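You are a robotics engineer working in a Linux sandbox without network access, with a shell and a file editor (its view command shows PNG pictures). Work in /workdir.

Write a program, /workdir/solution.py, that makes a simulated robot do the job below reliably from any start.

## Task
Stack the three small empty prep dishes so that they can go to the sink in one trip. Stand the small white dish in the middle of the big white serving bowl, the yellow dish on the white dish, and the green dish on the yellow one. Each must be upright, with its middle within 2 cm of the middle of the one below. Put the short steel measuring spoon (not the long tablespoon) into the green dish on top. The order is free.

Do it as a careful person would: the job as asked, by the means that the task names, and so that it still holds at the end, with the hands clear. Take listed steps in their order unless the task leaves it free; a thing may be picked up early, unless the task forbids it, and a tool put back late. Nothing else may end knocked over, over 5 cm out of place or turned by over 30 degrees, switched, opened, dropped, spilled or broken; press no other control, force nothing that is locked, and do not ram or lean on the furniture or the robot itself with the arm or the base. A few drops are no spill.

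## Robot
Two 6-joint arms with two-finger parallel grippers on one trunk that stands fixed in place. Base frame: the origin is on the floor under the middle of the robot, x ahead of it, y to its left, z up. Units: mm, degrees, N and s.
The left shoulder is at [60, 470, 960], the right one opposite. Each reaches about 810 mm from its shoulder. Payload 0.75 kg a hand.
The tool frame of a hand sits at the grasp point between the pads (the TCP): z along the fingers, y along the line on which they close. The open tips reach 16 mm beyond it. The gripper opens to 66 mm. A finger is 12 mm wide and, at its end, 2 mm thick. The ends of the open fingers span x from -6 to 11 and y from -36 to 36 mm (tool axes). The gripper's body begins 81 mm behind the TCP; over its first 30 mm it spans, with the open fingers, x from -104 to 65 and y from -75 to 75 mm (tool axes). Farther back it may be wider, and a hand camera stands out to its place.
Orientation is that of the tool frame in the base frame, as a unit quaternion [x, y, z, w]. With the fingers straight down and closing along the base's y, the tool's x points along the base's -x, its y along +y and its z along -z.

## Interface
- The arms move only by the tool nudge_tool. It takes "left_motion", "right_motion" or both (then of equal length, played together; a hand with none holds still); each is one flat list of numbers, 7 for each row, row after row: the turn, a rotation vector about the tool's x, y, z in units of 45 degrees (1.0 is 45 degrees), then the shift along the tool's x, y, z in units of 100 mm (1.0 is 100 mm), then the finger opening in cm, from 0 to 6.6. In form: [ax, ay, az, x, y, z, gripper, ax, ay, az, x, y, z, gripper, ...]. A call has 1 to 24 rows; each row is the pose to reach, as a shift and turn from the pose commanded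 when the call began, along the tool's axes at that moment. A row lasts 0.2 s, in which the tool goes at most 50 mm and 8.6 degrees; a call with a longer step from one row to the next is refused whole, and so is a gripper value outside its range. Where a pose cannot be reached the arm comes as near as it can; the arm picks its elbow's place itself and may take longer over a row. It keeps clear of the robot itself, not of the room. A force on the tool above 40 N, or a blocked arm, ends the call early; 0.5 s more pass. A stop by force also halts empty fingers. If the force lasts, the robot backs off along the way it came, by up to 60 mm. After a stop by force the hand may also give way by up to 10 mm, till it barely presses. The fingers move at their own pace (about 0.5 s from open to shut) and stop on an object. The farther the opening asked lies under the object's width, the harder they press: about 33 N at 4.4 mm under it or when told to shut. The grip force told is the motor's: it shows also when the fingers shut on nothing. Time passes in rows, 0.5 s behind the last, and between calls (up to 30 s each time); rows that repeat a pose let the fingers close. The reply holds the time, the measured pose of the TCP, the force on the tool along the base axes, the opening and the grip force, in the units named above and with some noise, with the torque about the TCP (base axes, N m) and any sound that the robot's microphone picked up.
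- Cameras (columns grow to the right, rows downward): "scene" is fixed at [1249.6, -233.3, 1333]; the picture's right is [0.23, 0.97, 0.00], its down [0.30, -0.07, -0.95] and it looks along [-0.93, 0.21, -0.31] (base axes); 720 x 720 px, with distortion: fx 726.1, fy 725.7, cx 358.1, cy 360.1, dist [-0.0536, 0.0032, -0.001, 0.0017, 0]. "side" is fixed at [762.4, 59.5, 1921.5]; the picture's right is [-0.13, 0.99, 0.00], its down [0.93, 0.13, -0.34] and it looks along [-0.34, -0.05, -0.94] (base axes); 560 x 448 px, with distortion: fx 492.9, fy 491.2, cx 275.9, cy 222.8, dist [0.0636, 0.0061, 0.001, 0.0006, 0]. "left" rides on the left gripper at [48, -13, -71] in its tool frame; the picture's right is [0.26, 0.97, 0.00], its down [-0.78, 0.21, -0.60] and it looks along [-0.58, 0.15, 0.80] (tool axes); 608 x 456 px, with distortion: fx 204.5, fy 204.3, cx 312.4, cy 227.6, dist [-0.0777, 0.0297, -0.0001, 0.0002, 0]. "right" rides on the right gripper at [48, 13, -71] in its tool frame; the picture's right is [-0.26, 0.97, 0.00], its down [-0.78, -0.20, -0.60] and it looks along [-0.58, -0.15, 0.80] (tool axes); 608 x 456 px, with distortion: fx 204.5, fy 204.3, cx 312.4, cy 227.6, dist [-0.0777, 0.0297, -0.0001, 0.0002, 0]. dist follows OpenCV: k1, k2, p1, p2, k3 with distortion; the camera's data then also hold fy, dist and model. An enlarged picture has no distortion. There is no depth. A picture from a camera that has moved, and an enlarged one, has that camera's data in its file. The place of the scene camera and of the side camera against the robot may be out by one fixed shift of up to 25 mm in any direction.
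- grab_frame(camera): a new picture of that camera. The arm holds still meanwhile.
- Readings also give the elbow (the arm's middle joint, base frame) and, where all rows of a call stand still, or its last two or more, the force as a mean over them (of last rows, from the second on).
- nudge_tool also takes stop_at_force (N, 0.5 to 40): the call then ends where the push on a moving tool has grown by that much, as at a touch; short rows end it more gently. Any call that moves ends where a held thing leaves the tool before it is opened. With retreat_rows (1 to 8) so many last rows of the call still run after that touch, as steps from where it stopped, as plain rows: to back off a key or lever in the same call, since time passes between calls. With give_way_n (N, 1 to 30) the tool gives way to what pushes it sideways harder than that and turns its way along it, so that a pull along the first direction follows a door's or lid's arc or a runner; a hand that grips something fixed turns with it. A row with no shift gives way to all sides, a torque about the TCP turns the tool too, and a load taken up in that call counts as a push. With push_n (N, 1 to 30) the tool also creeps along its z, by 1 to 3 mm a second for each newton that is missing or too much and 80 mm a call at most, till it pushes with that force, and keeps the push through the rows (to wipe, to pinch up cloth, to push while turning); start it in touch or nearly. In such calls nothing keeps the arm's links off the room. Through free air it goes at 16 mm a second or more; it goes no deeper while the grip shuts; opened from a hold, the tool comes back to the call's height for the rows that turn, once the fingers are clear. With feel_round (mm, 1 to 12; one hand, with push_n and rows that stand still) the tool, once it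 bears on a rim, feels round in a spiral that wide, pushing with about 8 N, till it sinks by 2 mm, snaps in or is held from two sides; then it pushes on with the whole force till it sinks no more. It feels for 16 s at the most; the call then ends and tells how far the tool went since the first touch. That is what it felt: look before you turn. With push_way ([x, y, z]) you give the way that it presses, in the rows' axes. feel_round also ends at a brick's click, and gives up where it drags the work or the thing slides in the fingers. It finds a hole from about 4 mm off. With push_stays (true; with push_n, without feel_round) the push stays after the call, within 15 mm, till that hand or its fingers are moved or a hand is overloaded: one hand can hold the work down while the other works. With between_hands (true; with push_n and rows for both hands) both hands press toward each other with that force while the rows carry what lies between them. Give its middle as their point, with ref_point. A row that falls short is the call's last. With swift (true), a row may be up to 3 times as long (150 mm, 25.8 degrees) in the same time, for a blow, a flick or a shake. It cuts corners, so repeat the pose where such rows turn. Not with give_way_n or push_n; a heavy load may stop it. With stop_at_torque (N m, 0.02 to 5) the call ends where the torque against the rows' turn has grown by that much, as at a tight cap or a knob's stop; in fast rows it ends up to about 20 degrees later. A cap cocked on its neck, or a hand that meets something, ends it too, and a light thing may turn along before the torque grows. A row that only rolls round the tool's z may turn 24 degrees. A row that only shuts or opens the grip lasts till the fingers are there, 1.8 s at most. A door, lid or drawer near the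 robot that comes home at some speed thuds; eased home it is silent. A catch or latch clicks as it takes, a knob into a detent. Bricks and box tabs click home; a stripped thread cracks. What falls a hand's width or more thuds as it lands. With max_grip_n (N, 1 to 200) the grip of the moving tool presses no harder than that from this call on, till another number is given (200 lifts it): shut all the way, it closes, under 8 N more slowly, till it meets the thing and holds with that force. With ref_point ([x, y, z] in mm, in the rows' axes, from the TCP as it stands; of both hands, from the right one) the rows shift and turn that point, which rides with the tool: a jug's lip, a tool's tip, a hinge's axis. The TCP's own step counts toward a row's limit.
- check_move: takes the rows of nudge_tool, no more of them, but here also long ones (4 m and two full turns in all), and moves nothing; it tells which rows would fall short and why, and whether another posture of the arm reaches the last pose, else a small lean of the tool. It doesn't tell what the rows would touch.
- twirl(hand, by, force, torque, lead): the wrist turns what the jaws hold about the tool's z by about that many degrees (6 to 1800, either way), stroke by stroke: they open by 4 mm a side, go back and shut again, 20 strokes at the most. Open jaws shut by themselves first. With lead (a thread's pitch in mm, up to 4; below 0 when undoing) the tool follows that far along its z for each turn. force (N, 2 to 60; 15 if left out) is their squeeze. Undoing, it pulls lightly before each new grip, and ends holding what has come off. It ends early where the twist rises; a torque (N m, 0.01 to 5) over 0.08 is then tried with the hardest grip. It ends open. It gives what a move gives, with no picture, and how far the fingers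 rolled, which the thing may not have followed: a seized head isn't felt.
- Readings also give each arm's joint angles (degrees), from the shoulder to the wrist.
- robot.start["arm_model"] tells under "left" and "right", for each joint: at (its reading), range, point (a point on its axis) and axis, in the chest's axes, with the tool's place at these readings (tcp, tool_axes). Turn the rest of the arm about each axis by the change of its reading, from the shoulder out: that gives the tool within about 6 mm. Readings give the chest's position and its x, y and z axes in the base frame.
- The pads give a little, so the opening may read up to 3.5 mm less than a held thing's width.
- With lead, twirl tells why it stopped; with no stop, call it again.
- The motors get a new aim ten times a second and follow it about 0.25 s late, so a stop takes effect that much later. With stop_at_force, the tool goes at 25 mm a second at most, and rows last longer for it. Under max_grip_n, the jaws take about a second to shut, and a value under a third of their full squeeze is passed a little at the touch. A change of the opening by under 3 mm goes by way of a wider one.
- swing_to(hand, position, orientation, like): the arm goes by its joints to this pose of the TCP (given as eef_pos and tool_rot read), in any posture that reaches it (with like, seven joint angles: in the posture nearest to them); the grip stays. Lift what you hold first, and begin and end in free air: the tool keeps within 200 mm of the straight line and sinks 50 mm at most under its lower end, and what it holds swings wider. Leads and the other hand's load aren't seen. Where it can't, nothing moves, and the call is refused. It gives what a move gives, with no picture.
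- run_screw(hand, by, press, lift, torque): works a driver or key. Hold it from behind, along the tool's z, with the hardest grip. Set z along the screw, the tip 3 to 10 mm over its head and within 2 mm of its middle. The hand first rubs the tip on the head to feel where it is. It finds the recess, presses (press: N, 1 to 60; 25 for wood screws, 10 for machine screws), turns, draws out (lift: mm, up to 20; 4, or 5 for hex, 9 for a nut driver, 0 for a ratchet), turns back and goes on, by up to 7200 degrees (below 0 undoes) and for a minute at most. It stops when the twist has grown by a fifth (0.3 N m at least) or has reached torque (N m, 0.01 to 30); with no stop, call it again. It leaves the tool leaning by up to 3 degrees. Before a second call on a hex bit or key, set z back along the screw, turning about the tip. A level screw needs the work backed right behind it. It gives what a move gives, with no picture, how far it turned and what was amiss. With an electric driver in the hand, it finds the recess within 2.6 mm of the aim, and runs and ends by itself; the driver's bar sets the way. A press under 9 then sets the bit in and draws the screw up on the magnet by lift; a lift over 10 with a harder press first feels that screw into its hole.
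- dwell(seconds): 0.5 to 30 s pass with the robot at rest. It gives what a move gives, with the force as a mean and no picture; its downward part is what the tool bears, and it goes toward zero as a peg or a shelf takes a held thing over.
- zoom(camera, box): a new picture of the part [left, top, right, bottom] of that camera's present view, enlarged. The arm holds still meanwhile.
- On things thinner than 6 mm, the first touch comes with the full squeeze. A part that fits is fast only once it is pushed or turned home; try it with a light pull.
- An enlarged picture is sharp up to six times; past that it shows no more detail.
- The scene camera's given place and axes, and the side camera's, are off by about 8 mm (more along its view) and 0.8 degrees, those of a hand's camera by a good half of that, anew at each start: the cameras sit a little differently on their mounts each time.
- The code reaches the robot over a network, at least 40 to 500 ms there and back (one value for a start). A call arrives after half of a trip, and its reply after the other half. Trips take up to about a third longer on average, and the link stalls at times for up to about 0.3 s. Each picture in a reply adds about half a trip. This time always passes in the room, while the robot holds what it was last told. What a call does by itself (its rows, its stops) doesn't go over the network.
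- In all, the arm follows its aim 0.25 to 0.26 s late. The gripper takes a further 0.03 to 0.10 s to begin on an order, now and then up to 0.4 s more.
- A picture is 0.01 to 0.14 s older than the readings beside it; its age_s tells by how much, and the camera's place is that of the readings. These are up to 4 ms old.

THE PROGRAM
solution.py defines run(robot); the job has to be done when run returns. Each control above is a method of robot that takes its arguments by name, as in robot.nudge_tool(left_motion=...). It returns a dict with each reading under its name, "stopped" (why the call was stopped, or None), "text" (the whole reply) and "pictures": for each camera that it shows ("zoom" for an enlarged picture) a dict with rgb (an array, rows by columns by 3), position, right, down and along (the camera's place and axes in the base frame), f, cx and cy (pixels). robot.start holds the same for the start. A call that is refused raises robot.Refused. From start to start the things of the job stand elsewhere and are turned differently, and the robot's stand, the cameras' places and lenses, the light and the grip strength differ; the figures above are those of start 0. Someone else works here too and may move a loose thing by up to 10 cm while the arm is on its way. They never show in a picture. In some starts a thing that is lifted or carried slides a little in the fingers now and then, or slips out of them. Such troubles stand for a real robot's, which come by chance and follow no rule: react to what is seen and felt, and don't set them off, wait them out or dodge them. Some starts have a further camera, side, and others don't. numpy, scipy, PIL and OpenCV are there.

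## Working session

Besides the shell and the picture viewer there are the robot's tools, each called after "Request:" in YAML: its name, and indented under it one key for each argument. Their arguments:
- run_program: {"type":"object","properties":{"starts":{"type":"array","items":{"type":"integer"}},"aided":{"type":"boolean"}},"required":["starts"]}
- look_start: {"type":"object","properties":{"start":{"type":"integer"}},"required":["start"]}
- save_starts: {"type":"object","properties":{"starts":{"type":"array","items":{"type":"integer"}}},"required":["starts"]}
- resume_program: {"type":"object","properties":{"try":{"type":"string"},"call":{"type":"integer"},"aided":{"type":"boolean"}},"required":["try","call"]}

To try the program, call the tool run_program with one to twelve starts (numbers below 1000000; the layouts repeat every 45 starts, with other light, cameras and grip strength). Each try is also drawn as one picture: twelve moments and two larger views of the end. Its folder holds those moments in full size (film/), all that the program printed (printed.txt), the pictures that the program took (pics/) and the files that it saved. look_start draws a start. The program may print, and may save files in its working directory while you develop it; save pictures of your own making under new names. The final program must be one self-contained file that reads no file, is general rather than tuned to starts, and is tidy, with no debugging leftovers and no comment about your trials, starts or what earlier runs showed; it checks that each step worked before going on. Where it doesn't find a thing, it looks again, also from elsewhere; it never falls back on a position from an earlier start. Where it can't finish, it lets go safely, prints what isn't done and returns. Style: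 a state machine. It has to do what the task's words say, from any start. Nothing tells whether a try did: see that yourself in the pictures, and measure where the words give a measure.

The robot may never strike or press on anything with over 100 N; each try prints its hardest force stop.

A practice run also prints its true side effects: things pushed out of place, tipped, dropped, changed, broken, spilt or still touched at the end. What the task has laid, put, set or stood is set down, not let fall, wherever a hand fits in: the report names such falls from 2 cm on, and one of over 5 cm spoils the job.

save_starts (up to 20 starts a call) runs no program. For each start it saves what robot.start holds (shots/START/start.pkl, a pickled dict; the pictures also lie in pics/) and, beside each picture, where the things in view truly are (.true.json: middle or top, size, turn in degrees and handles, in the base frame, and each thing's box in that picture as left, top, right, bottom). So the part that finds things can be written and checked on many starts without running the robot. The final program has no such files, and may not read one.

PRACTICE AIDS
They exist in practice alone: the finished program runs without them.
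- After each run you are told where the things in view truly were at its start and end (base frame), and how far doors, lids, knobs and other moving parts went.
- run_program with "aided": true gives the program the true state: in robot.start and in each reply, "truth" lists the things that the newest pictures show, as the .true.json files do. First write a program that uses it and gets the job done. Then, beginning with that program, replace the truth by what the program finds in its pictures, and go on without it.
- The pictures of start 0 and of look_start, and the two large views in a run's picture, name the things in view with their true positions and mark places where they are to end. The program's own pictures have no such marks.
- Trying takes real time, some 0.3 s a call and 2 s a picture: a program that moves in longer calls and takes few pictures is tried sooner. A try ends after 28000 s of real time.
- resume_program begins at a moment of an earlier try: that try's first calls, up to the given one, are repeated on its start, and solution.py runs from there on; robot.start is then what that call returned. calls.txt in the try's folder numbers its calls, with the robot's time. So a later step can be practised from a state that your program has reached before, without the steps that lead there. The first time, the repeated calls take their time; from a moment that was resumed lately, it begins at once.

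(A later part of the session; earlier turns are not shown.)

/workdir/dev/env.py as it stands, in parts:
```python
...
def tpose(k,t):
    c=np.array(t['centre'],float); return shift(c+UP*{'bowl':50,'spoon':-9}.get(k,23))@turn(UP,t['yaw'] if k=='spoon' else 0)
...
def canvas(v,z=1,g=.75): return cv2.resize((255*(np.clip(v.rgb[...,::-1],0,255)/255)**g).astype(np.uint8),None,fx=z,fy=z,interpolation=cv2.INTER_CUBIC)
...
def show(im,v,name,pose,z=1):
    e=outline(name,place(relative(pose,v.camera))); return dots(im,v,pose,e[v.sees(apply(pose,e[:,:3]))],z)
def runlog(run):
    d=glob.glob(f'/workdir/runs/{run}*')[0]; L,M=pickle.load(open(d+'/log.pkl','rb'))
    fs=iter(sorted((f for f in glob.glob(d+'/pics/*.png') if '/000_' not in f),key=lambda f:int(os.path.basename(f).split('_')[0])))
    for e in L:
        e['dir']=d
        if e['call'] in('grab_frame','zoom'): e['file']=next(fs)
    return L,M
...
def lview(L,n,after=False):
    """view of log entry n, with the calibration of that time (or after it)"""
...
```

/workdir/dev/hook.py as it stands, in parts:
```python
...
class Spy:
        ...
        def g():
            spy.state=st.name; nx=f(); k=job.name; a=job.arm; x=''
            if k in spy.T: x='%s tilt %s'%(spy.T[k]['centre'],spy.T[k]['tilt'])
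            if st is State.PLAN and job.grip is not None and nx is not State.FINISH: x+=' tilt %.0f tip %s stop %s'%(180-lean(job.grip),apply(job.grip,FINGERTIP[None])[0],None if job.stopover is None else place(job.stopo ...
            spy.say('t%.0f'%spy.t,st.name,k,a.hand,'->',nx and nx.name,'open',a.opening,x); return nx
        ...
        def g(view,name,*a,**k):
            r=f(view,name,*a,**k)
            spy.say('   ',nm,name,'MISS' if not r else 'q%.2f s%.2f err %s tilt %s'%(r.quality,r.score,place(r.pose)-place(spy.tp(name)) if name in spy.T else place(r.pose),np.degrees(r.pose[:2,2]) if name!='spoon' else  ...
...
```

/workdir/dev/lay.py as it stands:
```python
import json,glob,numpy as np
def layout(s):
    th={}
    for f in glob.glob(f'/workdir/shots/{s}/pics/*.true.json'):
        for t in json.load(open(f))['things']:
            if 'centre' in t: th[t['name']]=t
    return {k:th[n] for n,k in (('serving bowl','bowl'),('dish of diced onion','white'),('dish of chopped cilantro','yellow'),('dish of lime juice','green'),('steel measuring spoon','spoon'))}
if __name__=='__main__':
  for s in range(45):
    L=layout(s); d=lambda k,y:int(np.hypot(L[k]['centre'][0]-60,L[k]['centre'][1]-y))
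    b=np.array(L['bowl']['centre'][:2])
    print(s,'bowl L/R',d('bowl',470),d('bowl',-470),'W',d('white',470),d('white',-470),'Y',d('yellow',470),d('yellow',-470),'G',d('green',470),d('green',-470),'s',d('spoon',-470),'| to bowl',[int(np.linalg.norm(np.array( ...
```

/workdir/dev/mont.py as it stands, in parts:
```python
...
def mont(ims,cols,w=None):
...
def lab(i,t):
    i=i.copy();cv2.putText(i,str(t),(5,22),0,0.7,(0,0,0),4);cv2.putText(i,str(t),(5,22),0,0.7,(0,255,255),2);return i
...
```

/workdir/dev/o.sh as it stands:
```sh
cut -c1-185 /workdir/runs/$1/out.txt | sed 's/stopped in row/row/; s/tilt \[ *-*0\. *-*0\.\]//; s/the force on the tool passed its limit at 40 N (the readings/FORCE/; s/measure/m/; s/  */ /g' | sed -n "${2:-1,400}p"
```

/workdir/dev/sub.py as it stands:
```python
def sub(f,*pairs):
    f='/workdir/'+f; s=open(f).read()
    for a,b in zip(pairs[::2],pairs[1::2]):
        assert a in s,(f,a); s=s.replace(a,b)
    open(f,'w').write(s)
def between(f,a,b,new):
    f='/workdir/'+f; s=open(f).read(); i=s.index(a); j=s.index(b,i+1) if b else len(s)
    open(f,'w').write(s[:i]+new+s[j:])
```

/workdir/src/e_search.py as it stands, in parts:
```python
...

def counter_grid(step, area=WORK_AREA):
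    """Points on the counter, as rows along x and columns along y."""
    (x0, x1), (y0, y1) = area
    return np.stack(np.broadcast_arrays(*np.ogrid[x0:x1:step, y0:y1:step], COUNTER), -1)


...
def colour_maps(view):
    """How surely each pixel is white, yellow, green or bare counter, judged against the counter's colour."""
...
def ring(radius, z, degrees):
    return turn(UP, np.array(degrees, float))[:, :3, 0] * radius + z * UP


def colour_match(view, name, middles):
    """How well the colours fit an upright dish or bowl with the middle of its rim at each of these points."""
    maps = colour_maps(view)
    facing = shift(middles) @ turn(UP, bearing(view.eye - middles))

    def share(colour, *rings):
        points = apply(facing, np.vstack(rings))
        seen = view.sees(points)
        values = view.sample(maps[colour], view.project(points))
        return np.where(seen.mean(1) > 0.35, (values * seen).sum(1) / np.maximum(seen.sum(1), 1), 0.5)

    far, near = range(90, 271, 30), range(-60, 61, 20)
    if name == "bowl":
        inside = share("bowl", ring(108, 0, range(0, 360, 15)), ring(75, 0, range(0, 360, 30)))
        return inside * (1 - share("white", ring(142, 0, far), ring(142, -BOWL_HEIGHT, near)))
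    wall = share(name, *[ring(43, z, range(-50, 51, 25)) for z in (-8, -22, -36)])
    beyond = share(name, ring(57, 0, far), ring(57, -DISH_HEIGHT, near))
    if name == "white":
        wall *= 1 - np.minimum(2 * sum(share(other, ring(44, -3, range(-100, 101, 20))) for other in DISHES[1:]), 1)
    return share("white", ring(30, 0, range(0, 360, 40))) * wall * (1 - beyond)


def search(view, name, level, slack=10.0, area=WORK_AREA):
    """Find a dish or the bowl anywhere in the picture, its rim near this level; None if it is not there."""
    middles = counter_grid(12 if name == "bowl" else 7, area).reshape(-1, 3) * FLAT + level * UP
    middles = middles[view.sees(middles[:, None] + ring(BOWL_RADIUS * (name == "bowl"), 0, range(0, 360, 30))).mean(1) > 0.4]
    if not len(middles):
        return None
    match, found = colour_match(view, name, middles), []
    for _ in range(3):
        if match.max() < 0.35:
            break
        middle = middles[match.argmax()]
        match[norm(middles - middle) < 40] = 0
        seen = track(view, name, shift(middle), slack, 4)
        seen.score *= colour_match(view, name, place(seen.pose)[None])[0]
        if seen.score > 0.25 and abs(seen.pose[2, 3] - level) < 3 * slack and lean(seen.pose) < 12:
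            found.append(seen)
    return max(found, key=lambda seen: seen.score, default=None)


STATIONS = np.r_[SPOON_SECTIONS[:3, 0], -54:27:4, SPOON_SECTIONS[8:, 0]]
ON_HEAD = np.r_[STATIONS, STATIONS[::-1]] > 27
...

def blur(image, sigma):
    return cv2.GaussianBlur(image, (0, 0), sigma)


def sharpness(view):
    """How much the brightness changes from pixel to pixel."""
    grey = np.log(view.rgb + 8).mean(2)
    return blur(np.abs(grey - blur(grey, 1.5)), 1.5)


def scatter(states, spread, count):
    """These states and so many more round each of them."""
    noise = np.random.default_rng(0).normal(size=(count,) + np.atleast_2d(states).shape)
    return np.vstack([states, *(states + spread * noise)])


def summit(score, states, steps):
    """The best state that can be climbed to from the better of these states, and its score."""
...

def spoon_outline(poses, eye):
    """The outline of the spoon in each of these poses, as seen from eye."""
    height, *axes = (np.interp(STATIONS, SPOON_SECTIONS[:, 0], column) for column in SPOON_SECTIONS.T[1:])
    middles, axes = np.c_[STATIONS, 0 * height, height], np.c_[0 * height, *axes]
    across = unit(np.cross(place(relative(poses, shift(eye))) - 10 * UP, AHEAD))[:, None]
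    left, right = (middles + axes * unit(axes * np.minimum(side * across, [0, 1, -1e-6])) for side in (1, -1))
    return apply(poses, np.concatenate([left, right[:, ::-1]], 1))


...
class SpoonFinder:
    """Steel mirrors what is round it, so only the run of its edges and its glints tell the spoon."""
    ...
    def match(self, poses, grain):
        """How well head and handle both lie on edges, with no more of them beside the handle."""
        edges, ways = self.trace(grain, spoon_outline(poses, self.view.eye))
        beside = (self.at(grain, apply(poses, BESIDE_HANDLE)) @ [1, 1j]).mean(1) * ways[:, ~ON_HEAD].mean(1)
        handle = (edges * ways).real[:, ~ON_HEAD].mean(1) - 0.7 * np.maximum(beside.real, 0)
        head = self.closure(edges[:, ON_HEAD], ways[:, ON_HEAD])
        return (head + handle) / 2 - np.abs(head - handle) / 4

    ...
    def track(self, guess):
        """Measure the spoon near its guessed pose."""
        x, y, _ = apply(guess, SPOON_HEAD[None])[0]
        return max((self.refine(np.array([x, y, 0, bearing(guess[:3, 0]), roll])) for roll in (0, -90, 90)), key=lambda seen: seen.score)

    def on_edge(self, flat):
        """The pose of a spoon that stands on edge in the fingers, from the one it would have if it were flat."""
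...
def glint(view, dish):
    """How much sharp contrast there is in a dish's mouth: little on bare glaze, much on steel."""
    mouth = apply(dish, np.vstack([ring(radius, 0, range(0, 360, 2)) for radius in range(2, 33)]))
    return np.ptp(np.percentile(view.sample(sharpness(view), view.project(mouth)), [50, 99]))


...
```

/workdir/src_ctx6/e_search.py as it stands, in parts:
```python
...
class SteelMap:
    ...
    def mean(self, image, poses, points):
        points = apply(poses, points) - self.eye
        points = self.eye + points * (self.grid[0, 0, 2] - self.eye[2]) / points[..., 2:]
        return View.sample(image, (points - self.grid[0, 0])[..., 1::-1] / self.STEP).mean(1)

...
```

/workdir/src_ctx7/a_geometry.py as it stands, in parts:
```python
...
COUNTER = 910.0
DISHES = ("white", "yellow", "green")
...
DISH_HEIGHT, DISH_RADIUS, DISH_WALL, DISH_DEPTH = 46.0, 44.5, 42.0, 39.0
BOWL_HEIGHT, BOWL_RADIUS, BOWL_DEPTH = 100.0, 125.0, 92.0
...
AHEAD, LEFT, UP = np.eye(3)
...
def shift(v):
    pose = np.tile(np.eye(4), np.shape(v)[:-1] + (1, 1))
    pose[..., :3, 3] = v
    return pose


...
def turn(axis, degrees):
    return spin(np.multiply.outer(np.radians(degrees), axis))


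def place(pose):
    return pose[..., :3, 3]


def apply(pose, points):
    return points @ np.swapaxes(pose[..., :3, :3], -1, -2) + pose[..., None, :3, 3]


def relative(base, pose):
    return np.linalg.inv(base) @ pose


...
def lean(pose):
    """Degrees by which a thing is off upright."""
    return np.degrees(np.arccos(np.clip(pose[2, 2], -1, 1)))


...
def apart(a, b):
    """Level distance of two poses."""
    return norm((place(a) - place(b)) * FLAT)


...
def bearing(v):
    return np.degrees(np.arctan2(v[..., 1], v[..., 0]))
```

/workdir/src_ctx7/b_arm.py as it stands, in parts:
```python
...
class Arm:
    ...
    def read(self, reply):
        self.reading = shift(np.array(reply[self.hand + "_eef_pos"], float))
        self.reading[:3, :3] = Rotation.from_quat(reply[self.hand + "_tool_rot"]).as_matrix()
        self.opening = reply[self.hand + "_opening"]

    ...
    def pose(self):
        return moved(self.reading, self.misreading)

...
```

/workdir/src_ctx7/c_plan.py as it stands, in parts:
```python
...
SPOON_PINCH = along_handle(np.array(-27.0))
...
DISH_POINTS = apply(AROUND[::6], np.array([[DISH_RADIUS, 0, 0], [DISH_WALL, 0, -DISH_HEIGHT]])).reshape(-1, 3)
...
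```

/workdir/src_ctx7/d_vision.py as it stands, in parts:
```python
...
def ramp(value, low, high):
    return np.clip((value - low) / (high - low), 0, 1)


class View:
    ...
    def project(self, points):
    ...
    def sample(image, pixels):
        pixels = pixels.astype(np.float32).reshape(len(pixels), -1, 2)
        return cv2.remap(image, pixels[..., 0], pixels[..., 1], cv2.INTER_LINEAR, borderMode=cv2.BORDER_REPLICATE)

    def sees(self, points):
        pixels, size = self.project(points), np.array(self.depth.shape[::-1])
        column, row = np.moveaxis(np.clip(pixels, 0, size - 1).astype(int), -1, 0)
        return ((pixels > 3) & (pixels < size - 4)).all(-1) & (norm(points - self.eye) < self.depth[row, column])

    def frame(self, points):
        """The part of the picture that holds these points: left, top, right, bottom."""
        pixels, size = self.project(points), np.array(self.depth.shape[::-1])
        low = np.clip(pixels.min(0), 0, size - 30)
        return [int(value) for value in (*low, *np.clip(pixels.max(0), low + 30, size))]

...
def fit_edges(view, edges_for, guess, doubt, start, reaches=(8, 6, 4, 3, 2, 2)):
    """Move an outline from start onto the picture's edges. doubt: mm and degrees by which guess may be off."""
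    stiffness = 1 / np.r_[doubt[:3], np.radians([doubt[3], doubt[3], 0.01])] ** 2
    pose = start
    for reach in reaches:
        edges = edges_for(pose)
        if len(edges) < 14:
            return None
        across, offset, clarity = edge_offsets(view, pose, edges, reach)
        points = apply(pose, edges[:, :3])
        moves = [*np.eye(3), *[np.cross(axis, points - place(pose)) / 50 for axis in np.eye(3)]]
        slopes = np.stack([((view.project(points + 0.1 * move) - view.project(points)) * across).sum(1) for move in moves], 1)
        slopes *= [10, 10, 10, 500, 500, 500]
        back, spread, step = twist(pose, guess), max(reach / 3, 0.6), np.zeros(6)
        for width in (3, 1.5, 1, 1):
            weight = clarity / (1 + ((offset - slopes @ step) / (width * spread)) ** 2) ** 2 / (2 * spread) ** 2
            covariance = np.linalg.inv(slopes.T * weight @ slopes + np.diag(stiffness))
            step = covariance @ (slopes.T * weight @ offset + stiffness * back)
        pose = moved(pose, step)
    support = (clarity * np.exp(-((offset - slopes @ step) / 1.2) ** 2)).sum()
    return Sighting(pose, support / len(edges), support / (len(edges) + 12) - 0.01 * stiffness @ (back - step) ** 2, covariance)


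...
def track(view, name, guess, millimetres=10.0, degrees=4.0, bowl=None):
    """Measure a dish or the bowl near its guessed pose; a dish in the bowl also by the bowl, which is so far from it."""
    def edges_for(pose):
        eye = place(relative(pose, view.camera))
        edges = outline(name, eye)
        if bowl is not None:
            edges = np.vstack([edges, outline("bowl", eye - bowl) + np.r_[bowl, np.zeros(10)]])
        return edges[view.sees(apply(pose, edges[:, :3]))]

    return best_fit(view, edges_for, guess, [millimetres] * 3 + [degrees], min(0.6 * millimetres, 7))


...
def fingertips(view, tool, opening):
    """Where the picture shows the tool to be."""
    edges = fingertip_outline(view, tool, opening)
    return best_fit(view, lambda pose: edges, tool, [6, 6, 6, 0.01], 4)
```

View /tmp/g.png

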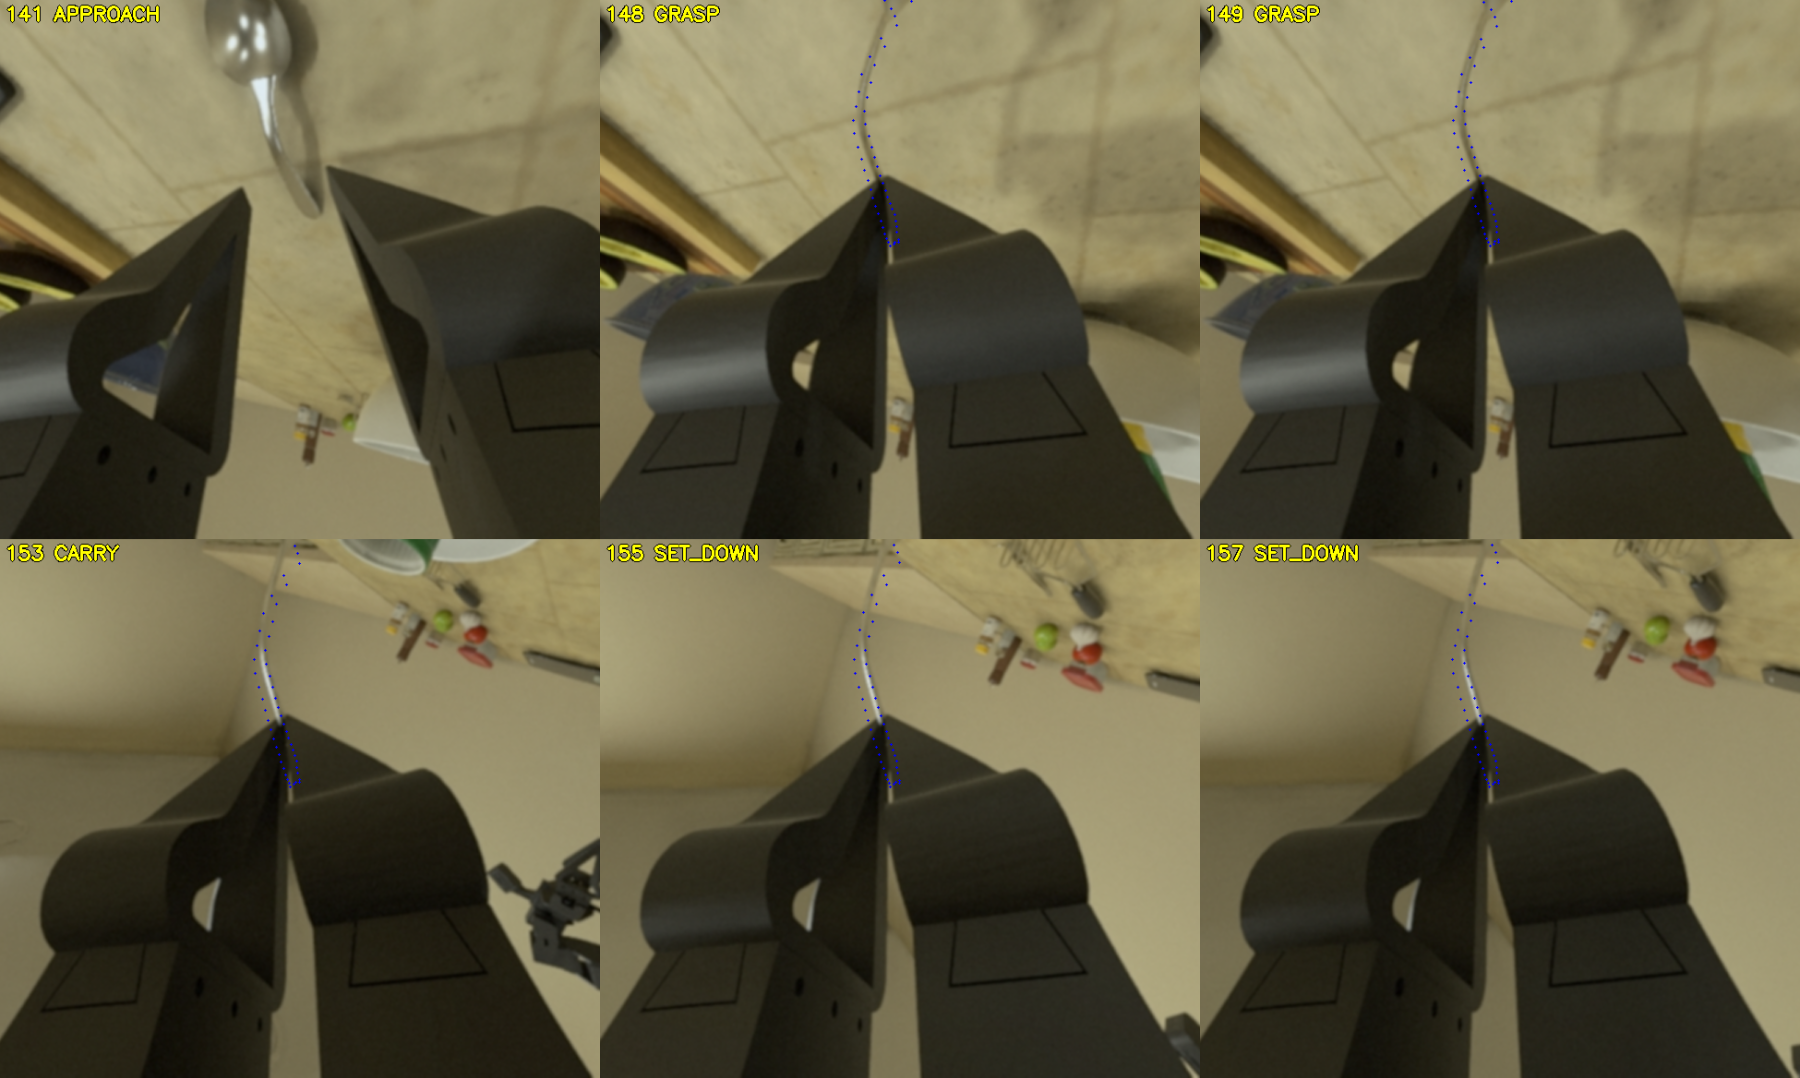

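```bash
cd /workdir && export OMP_NUM_THREADS=1 && cat > dev/tedge.py <<'EOF'
exec(open('/workdir/dev/env.py').read())
def box(P):
    pts=spoon_outline(P[None],P[:3,3]+P[:3,2]*1e4)[0]; pts2=spoon_outline(P[None],P[:3,3]+P[:3,1]*1e4)[0]; pts=np.vstack([pts,pts2])
    return apply(P,np.array([[0,0,9.]]))[0],np.array([pts[:,2].min(),pts[:,2].max()])
for d in sorted(glob.glob('/workdir/runs/01[3-9]*')+glob.glob('/workdir/runs/02*')):
    if not os.path.exists(d+'/log.pkl'): continue
    try: L,M=runlog(os.path.basename(d))
    except Exception: continue
    for i,e in enumerate(L):
        if e['state']=='GRASP' and e['name']=='spoon' and e['call']=='grab_frame' and L[i-1]['call']=='nudge_tool' and 'spoon' in e['T']:
            v=lview(L,e['n']); T=e['T']['spoon']
            if v.opening>4 or T['centre'][2]<935: continue
            flat=v.tool@np.linalg.inv(e['grip'])
            P=SpoonFinder(v).on_edge(flat); R=relative(flat,P)
            print(os.path.basename(d),e['n'],'open',v.opening,'true',T['centre'],T['foot_top_z'],T['yaw'],T['tilt'],'| est',*box(P),'%.0f %.0f'%(bearing(P[:3,0]),lean(P)),'pitch %.0f'%-np.degrees(np.arcsin(R[2,0])),'flat',box(flat)[0],'%.0f'%bearing(flat[:3,0]))
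EOF
python dev/tedge.py
```

```text
017_start158 253 open 1.0 true [507.0, -240.0, 975.0] [959.0, 990.0] -24.0 89 | est [ 502.4 -238.9  970. ] [947.6 982.8] -29 74 pitch 10 flat [ 499.4 -243.6  973.9] -38
020_start187 148 open 0.8 true [619.0, -325.0, 983.0] [966.0, 1001.0] -113.0 73 | est [ 616.7 -330.8  991.2] [ 975.3 1015.2] -119 91 pitch -11 flat [ 629.1 -326.1  984.5] -95
```

```bash
cd /workdir && export OMP_NUM_THREADS=1 && python - <<'EOF'
exec(open('/workdir/dev/sub.py').read())
between('src/e_search.py','    def on_edge(self, flat):','def glint(','''    def on_edge(self, flat):
        """The pose of a spoon that has rolled on edge in the fingers, still level, from the one it would have if flat."""
        slide, heading, roll = scatter(np.array([[0, -15, -90], [0, 15, 90]]), [3, 3, 6], 1000).T
        poses = flat @ shift(SPOON_PINCH + slide[:, None] * AHEAD) @ turn(UP, heading) @ turn(AHEAD, roll) @ shift(-SPOON_PINCH)
        return poses[self.match(poses, self.fine).argmax()]


''')
EOF
python dev/tedge.py;  sh dev/o.sh 020_start190 | grep -n -B8 -A3 FORCE | cut -c1-150 | head -70; sh dev/o.sh 020_start192 | grep -n -B8 -A3 FORCE | cut -c1-150
```

```text
017_start158 253 open 1.0 true [507.0, -240.0, 975.0] [959.0, 990.0] -24.0 89 | est [ 501.8 -238.8  975.1] [960.  990.3] -30 82 pitch 0 flat [ 499.4 -243.6  973.9] -38
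020_start187 148 open 0.8 true [619.0, -325.0, 983.0] [966.0, 1001.0] -113.0 73 | est [ 617.8 -331.4  985.9] [ 971.  1001.6] -116 89 pitch -0 flat [ 629.1 -326.1  984.5] -95
48-68 refind bowl MISS 
49-71 held True open 4.3 tip [ 6.1 41. -16.5] tilt 30 err [-3.7 0.7 0.1] [-3.2 1.9] 5
50-71 refind bowl q0.81 s0.52 err [-1. 3.2 0.7] [-2.8 1.1 -0.9]
51-71 t177 CARRY white left -> SET_DOWN open 4.3 [371.0, -40.0, 1044.0] tilt 5
52-74 held True open 4.0 tip [ 6.1 41. -16.5] tilt 30 err [-3.8 -0.2 8.2] [-0. 0.3] 2
53-74 support bowl True change [0. 0. 0.] rel [ 2.8 3.4 -7.5]
54-76 held True open 4.0 tip [ 7.7 40.8 -12.2] tilt 27 err [-4.6 -0.1 6.3] [-2.4 1.1] 2
55-76 support bowl True change [0. 0. 0.] rel [ 3.7 3.2 -5.6]
56:81 TEXT row 4 (left hand): FORCE [503.1, 3.3, 990.7] [-24.0, 26.9, -9.5] []
57-85 t213 RECOVER white left -> INSPECT open 30.1 [494.0, -38.0, 941.0] tilt 0
58-88 refind bowl q0.93 s0.78 err [1.5 2.7 0.4] [-3.5 0.8 -1.3]
59-88 m white q0.72 s0.65 err [-2.3 5. 3.5] [-3.5 0.8 -1.3]
--
65-96 m yellow q0.88 s0.75 err [-2.8 -0.4 -0.2] [-3.6 1.6 -0.5]
66-100 m yellow q0.83 s0.64 err [-3. -0.1 0.1] [-3.2 1.8 -0.5]
67-100 t246 APPROACH yellow left -> GRASP open 30.0 [732.0, 145.0, 933.0] tilt 0
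68-103 held True open 5.7 tip [ 9.7 41.1 -11.7] tilt 51 err [-1.2 -0.2 -0.6] [0.2 0.1] 0
69-103 t252 GRASP yellow left -> CARRY open 5.7 [721.0, 149.0, 952.0] tilt 0
70-104 TEXT row 10 (left hand): the force on the tool passed its limit at 40 N (the reading [704.5, 199.2, 1041.6] [-8.0, 5.3, -2.1] []
71-106 held True open 5.7 tip [ 10.3 41.1 -11. ] tilt 51 err [-2.3 -0.8 -1.6] [-0.4 0.1] 1
72-106 t258 RECOVER yellow left -> CARRY open 5.7 [707.0, 159.0, 1015.0] tilt 1
73:107 TEXT row 5 (left hand): FORCE [700.2, 201.6, 1053.4] [-29.5, 16.6, -11.8] []
74-109 held True open 5.7 tip [ 10.2 41. -11.6] tilt 51 err [-2.6 -0.4 -0.1] [-0.6 0. ] 1
75-109 t262 RECOVER yellow left -> CARRY open 5.7 [703.0, 161.0, 1027.0] tilt 1
76-110 TEXT row 12 (left hand): the force on the tool passed its limit at 40 N (the reading [688.6, 208.3, 1098.3] [-13.3, 8.9, -7.1] []
```

```bash
cd /workdir && export OMP_NUM_THREADS=1 && sh dev/o.sh 020_start190 18,57 | cut -c1-150; sh dev/o.sh 020_start192 | grep -B12 -A8 TEXT | cut -c1-170
```

```text
23 m bowl q0.88 s0.63 err [ 5.6 -10. 0.8] [-1.6 1.5 -0.4]
25 m bowl q0.76 s0.52 err [ 5.6 -9.8 1.1] [-2. 1.6 -0.5]
27 m bowl q0.51 s0.30 err [6. 0.7 0.9] [-2.3 1.7 -0.2]
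29 m bowl q0.59 s0.38 err [ 8.8 1.6 -0.1] [-2.4 1.8 -0.2]
32 t88 PULL_BOWL white right -> INSPECT open 30.1 [449.0, 272.0, 933.0] tilt 0
34 refind bowl q0.97 s0.80 err [ 2.7 -6.7 -2.2] [-0.1 2.1 -0.6]
34 t93 INSPECT white right -> LOCATE open 66.0 [449.0, 272.0, 933.0] tilt 0
37 refind white q0.92 s0.83 err [-6.4 1.1 0.3] [-4.2 0.4 0.6]
37 t103 LOCATE white left -> PLAN open 66.0 [449.0, 272.0, 933.0] tilt 0
37 t103 PLAN white left -> APPROACH open 66.0 [449.0, 272.0, 933.0] tilt 0 tilt 34 tip [ 5.1 42. -15. ] stop None
40 m white q0.88 s0.73 err [-4.6 -1.1 0.2] [-4.8 0.6 0.8]
42 m white q0.81 s0.67 err [-2.5 -0.8 -0.2] [-4.5 0.8 0.6]
44 m white q0.68 s0.58 err [-0.7 -0.4 -0.4] [-4.1 1. -0. ]
44 t116 APPROACH white left -> GRASP open 30.0 [449.0, 272.0, 933.0] tilt 0
47 held True open 5.7 tip [ 5.5 41.5 -17.2] tilt 34 err [-0.9 -1.4 0.1] [ 0.3 -0.9] 1
47 t121 GRASP white left -> CARRY open 5.7 [446.0, 274.0, 953.0] tilt 1
48 TEXT row 9 (left hand): the held thing left the tool; the commanded pose is now the [459.2, 312.0, 1067.6] [5.5, -2.2, 7.1] []
51 t132 RECOVER white left -> INSPECT open 30.0 [468.0, 311.0, 933.0] tilt 0
53 refind bowl q0.95 s0.79 err [-0.4 2.4 -0. ] [-3.3 0.8 -0.8]
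53 t137 INSPECT white left -> LOCATE open 66.0 [468.0, 311.0, 933.0] tilt 0
55 refind white q0.95 s0.81 err [-5.6 1.8 0.8] [-4.1 0.5 -0.2]
55 t142 LOCATE white left -> PLAN open 66.0 [468.0, 311.0, 933.0] tilt 0
55 t142 PLAN white left -> APPROACH open 66.0 [468.0, 311.0, 933.0] tilt 0 tilt 34 tip [ 5.1 42. -15. ] stop None
58 m white q0.87 s0.72 err [-3.2 -0.6 -0.1] [-4.4 0.8 0.1]
60 m white q0.82 s0.69 err [-1.9 -0.2 -0.1] [-4.1 1. 0.1]
62 m white q0.69 s0.58 err [-1.3 0. -0.4] [-3.9 1.1 -0.1]
62 t156 APPROACH white left -> GRASP open 30.0 [468.0, 311.0, 933.0] tilt 0
65 held True open 4.6 tip [ 7.6 40.5 -17.9] tilt 34 err [-1.6 -0.7 -0.3] [-0.7 -2.3] 2
65 t161 GRASP white left -> CARRY open 4.6 [463.0, 313.0, 952.0] tilt 2
68 held True open 4.3 tip [ 5.9 42.2 -14.9] tilt 30 err [-3.9 -2.6 -1. ] [-4.4 0.1] 5
68 refind bowl MISS 
71 held True open 4.3 tip [ 6.1 41. -16.5] tilt 30 err [-3.7 0.7 0.1] [-3.2 1.9] 5
71 refind bowl q0.81 s0.52 err [-1. 3.2 0.7] [-2.8 1.1 -0.9]
71 t177 CARRY white left -> SET_DOWN open 4.3 [371.0, -40.0, 1044.0] tilt 5
74 held True open 4.0 tip [ 6.1 41. -16.5] tilt 30 err [-3.8 -0.2 8.2] [-0. 0.3] 2
74 support bowl True change [0. 0. 0.] rel [ 2.8 3.4 -7.5]
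76 held True open 4.0 tip [ 7.7 40.8 -12.2] tilt 27 err [-4.6 -0.1 6.3] [-2.4 1.1] 2
76 support bowl True change [0. 0. 0.] rel [ 3.7 3.2 -5.6]
81 TEXT row 4 (left hand): FORCE [503.1, 3.3, 990.7] [-24.0, 26.9, -9.5] []
85 t213 RECOVER white left -> INSPECT open 30.1 [494.0, -38.0, 941.0] tilt 0
74 m green q0.63 s0.56 err [-3.7 5.7 -0.5] [-1.8 1.5 1.2]
79 m green q0.80 s0.66 err [-4. 6.4 -0.5] [-1.6 1.5 1.1]
79 t168 APPROACH green right -> GRASP open 29.9 [646.0, -104.0, 933.0] tilt 0
82 held True open 6.7 tip [ 9.3 -40.9 -14.7] tilt 46 err [-6. 6.8 -0.2] [-3.7 0.2] 4
82 t173 GRASP green right -> CARRY open 6.7 [643.0, -109.0, 955.0] tilt 4
86 held True open 6.7 tip [ 8.9 -40.6 -14.4] tilt 46 err [-7.8 9.5 1.5] [-1.6 1.5] 3
86 refind bowl q0.92 s0.69 err [-6.6 11.1 3.1] [-3. 0.7 2.1]
86 t185 CARRY green right -> SET_DOWN open 6.7 [273.0, 97.0, 1100.0] tilt 3
88 held True open 6.1 tip [ 6.7 -41.3 -13.3] tilt 43 err [-6.3 7.2 -0. ] [-0.7 -2.6] 2
88 support yellow True change [ 3.3 -2.1 -3.7] rel [ 2.2 2.1 -0.6]
90 held True open 6.1 tip [ 6.5 -41. -13.6] tilt 43 err [-4.7 8.3 0.1] [0.2 0.4] 1
90 support yellow True change [ 0.1 -0.4 -0. ] rel [ 0.7 0.7 -0.7]
92 TEXT row 4 (right hand): the force on the tool passed its limit at 40 N (the reading [420.5, 97.4, 1067.2] [-11.3, -20.9, -10.4] []
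94 held True open 6.1 tip [ 6.5 -41.3 -13.5] tilt 43 err [-6. 8.2 -0.6] [-0.1 -0.2] 1
94 t201 RECOVER green right -> CARRY open 6.1 [398.0, 120.0, 1041.0] tilt 1
95 TEXT row 5 (right hand): the force on the tool passed its limit at 40 N (the reading [418.3, 93.6, 1083.6] [-9.3, -19.1, -9.8] []
97 held True open 6.1 tip [ 6.3 -41.4 -13.6] tilt 43 err [-6.1 7.6 -0.1] [-0.6 -0.9] 0
97 t205 RECOVER green right -> CARRY open 6.1 [396.0, 117.0, 1057.0] tilt 0
99 held True open 5.5 tip [ 5.4 -40.9 -12.7] tilt 40 err [-6.8 5.7 -4. ] [-3.1 -3.2] 4
99 refind bowl q0.93 s0.75 err [-2.1 6.7 -1.5] [-0.8 0.7 1.9]
99 t211 CARRY green right -> SET_DOWN open 5.5 [252.0, 77.0, 1111.0] tilt 4
102 held True open 4.6 tip [ 4.2 -41.4 -10.7] tilt 38 err [-0.9 4.4 0.7] [ 0.9 -2. ] 3
104 held True open 4.6 tip [ 4.5 -41.2 -11. ] tilt 38 err [-2.1 6. 1.2] [-0.2 0.2] 1
110 t236 SET_DOWN green right -> INSPECT open 29.6 [645.0, -102.0, 933.0] tilt 0
```

```bash
cd /workdir && export OMP_NUM_THREADS=1 && cat > dev/vtip.py <<'EOF'
exec(open('/workdir/dev/env.py').read())
ims=[]
for run in sys.argv[1:]:
    L,M=runlog(run)
    i0=next(i for i,e in enumerate(L) if e['T'].get('green',{}).get('tilt',0)>25 and not e['holding'])
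    k=0
    for e in L[i0:]:
        if e['call']!='grab_frame': continue
        v=lview(L,e['n']); c=np.array(e['T']['green']['centre'])
        if not v.sees(c[None])[0] or (e['kw']['camera']=='scene' and k>100): continue
        if e['kw']['camera']=='scene': k+=100
        l,t,r,b=v.frame(c+np.vstack([ring(90,z,range(0,360,30)) for z in(-50,50)]))
        h=max(r-l,b-t)//2; x,y=(l+r)//2,(t+b)//2; im=cv2.copyMakeBorder(canvas(v),300,300,300,300,0)[y+300-h:y+300+h,x+300-h:x+300+h]
        ims.append(lab(cv2.resize(im,(300,300),interpolation=cv2.INTER_CUBIC),'%s %d %s'%(run[-3:],e['n'],e['kw']['camera']))); k+=1
        if k%100>=6: break
    print(e['T']['green'],e['T']['bowl'])
cv2.imwrite('/tmp/g.png',mont(ims,6))
EOF
python dev/vtip.py 018_start168 020_start183 020_start187
```

```text
{'name': 'dish of lime juice', 'centre': [379.0, -177.0, 955.0], 'size': [90.0, 88.0, 46.0], 'yaw': 150.0, 'tilt': 77, 'foot_top_z': [891.0, 1019.0]} {'name': 'serving bowl', 'centre': [468.0, -50.0, 960.0], 'size': [250.0, 246.0, 100.0], 'yaw': -90.0, 'tilt': 0, 'foot_top_z': [910.0, 1010.0]}
{'name': 'dish of lime juice', 'centre': [439.0, -114.0, 956.0], 'size': [90.0, 88.0, 46.0], 'yaw': -149.0, 'tilt': 61, 'foot_top_z': [891.0, 1021.0]} {'name': 'serving bowl', 'centre': [408.0, 45.0, 960.0], 'size': [250.0, 246.0, 100.0], 'yaw': -2.0, 'tilt': 0, 'foot_top_z': [910.0, 1010.0]}
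{'name': 'dish of lime juice', 'centre': [548.0, -4.0, 1033.0], 'size': [90.0, 88.0, 46.0], 'yaw': -74.0, 'tilt': 29, 'foot_top_z': [984.0, 1081.0]} {'name': 'serving bowl', 'centre': [554.0, -9.0, 960.0], 'size': [250.0, 246.0, 100.0], 'yaw': 175.0, 'tilt': 0, 'foot_top_z': [910.0, 1010.0]}
```

View /tmp/g.png

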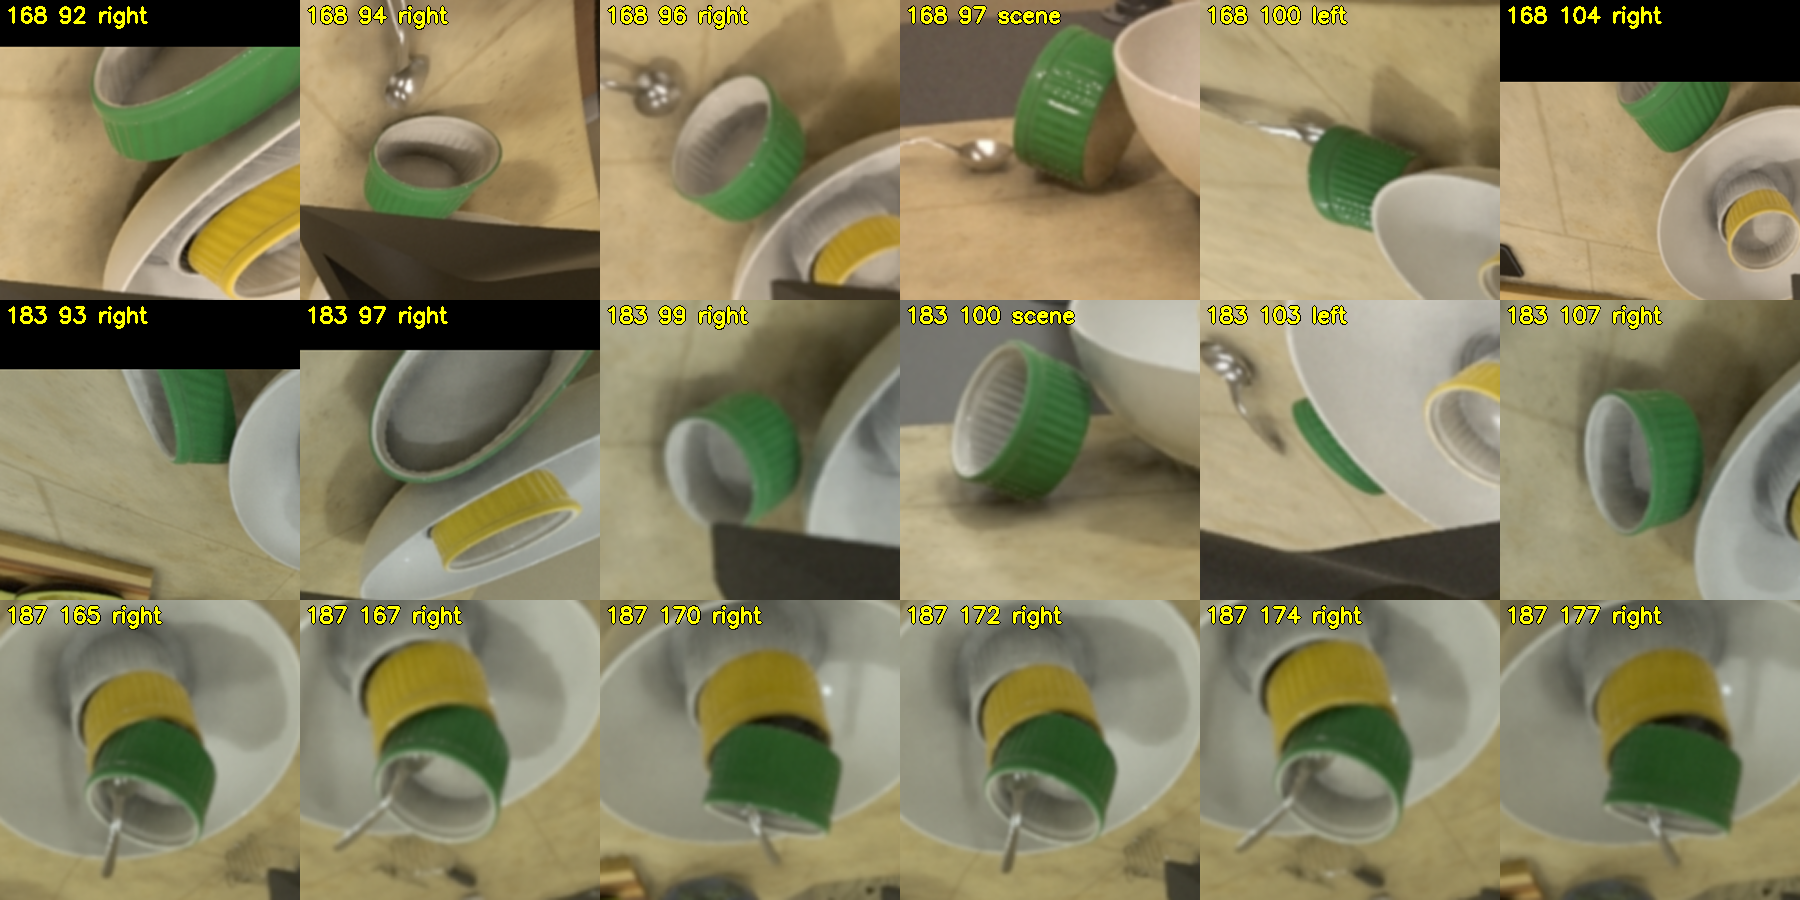

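```bash
cd /workdir && export OMP_NUM_THREADS=1 && python - <<'EOF'
exec(open('/workdir/dev/sub.py').read())
sub('src/e_search.py','''def colour_match(view, name, middles):
    """How well the colours fit an upright dish or bowl with the middle of its rim at each of these points."""
    maps = colour_maps(view)
    facing = shift(middles) @ turn(UP, bearing(view.eye - middles))
''','''def colour_match(view, name, poses):
    """How well the colours fit a dish or the bowl in each of these poses, with its mouth in view."""
    maps = colour_maps(view)
    facing = poses @ turn(UP, bearing(place(relative(poses, view.camera))))
''','colour_match(view, name, middles), []','colour_match(view, name, shift(middles)), []',
'colour_match(view, name, place(seen.pose)[None])[0]','colour_match(view, name, seen.pose[None])[0]',
'''def blur(image, sigma):
    return cv2.GaussianBlur(image, (0, 0), sigma)


def sharpness(view):''','''def sharpness(view):''')
s=open('src/e_search.py').read()
i=s.index('def scatter('); j=s.index('def spoon_outline(')
blk=s[i:j]; s=s[:i]+s[j:]
s=s.replace('def counter_grid(','''def blur(image, sigma):
    return cv2.GaussianBlur(image, (0, 0), sigma)


'''+blk+'def counter_grid(',1)
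s=s.replace('''STATIONS = np.r_''','''def tipped_dish(states):
    """Poses of a dish, from its middle, the bearing of its mouth and the degrees by which it leans."""
    return shift(states[:, :3]) @ turn(UP, states[:, 3]) @ turn(LEFT, states[:, 4]) @ shift(DISH_HEIGHT / 2 * UP)


def search_tipped(view, name, bowl):
    """Find a dish that leans or lies on its side, on the counter or in the bowl; None if there is none."""
    def score(states):
        poses = tipped_dish(states)
        x, y, height = place(relative(poses, view.camera)).T
        lowest = apply(poses, DISH_POINTS)[..., 2].min(1) - COUNTER
        afloat = np.where(apart(poses, bowl) < BOWL_RADIUS - 15, np.minimum(lowest, 0), lowest)
        return colour_match(view, name, poses) * ramp(height / np.hypot(x, y), 0.1, 0.3) * ramp(np.abs(afloat), 40, 10)

    middles = (counter_grid(16).reshape(-1, 1, 3) + np.outer([45, 85, 125], UP)).reshape(-1, 3)
    middles = middles[view.sees(middles) & ((middles[:, 2] < COUNTER + 50) | (apart(shift(middles), bowl) < BOWL_RADIUS))]
    if not len(middles):
        return None
    coloured = view.sample(colour_maps(view)[name], view.project(middles[:, None] + DISH_POINTS * 0.6 + 14 * UP)).mean(1)
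    states = np.array([[*middle, heading, tilt] for middle in middles[np.argsort(-coloured)[:150]]
                       for heading in range(0, 360, 24) for tilt in (25, 45, 65, 85)])
    state, match = summit(score, states, [5, 5, 5, 8, 8])
    if match < 0.35:
        return None
    seen = track(view, name, tipped_dish(state[None])[0], 12, 12)
    seen.score *= colour_match(view, name, seen.pose[None])[0]
    return seen if seen.score > 0.25 else None


STATIONS = np.r_''',1)
open('src/e_search.py','w').write(s)
sub('src/d_vision.py','''    stiffness = 1 / np.r_[doubt[:3], np.radians([doubt[3], doubt[3], 0.01])] ** 2''','''    stiffness = np.repeat([doubt[0], np.radians(doubt[1])], 3) ** -2.0''',
'[millimetres] * 3 + [degrees]','(millimetres, degrees)','[6, 6, 6, 0.01]','(6, 0.01)')
EOF
cat > dev/ttip.py <<'EOF'
exec(open('/workdir/dev/env.py').read())
ims=[]
for run in sys.argv[1:]:
  L,M=runlog(run)
  for name in DISHES:
    k=0; sc=0
    for e in L:
        T=e['T'].get(name,{})
        if e['call']!='grab_frame' or T.get('tilt',0)<12 or e['holding']: continue
        v=lview(L,e['n']); c=np.array(T['centre'])
        if not v.sees(c[None])[0] or (e['kw']['camera']=='scene' and sc): continue
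        sc+= e['kw']['camera']=='scene'
        t0=time.time(); s=search_tipped(v,name,tpose('bowl',e['T']['bowl'])); t0=time.time()-t0
        l,t,r,b=v.frame(c+np.vstack([ring(90,z,range(0,360,30)) for z in(-50,50)]))
        im=canvas(v,2)
        if s: show(im,v,name,s.pose,2)
        h=max(r-l,b-t); x,y=(l+r),(t+b); im=cv2.copyMakeBorder(im,600,600,600,600,0)[y+600-h:y+600+h,x+600-h:x+600+h]
        ims.append(lab(cv2.resize(im,(260,260),interpolation=cv2.INTER_CUBIC),'%s %d %s'%(run[-3:],e['n'],e['kw']['camera']))); k+=1
        print(run,e['n'],name,'%.1fs'%t0,s and 'q%.2f s%.2f err %s lean %.0f/%d az %.0f'%(s.quality,s.score,apply(s.pose,-23*UP[None])[0]-c,lean(s.pose),T['tilt'],bearing(s.pose[:3,2])))
        if k>=7: break
cv2.imwrite('/tmp/g.png',mont(ims,7))
EOF
python dev/ttip.py 018_start168 020_start183 020_start187
```

```text
018_start168 92 green 0.5s None
018_start168 94 green 0.5s q0.88 s0.48 err [-2.9 -1.2  7.5] lean 78/77 az -126
018_start168 96 green 0.5s q0.83 s0.75 err [-9.3 -2.3 -2.2] lean 75/77 az -127
018_start168 97 green 0.6s None
018_start168 100 green 0.5s q0.36 s0.29 err [23.8  8.  -6.8] lean 78/77 az 59
018_start168 104 green 0.5s None
018_start168 108 green 0.5s q0.31 s0.28 err [ 9.9 17.4  7.7] lean 81/77 az 69
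020_start183 93 green 0.5s q0.55 s0.38 err [-26.9  23.9   8.4] lean 66/61 az 91
020_start183 97 green 0.4s None
020_start183 99 green 0.5s q0.81 s0.55 err [-0.7 -4.8 -0.7] lean 59/61 az -80
020_start183 100 green 0.6s q0.80 s0.73 err [-32.5 -17.3   3.6] lean 60/61 az -75
020_start183 103 green 0.5s None
020_start183 107 green 0.5s q0.79 s0.54 err [-1.1 -4.8 -0.2] lean 60/61 az -79
020_start183 111 green 0.5s None
020_start187 165 green 0.5s q0.42 s0.36 err [ 25.4  38.9 -31.9] lean 33/29 az -42
020_start187 167 green 0.5s q0.47 s0.42 err [  7.2  29.5 -28.2] lean 29/29 az -44
020_start187 170 green 0.4s q0.81 s0.66 err [-0.5 17.   2.9] lean 29/29 az -49
020_start187 172 green 0.5s q0.61 s0.56 err [-1.9  5.1 -1. ] lean 28/29 az -51
020_start187 174 green 0.5s q0.49 s0.43 err [  6.6  29.3 -28.1] lean 30/29 az -44
020_start187 177 green 0.4s q0.82 s0.69 err [-1.  17.2  2.7] lean 29/29 az -49
020_start187 179 green 0.5s q0.62 s0.56 err [-2.   5.  -0.9] lean 28/29 az -50
```

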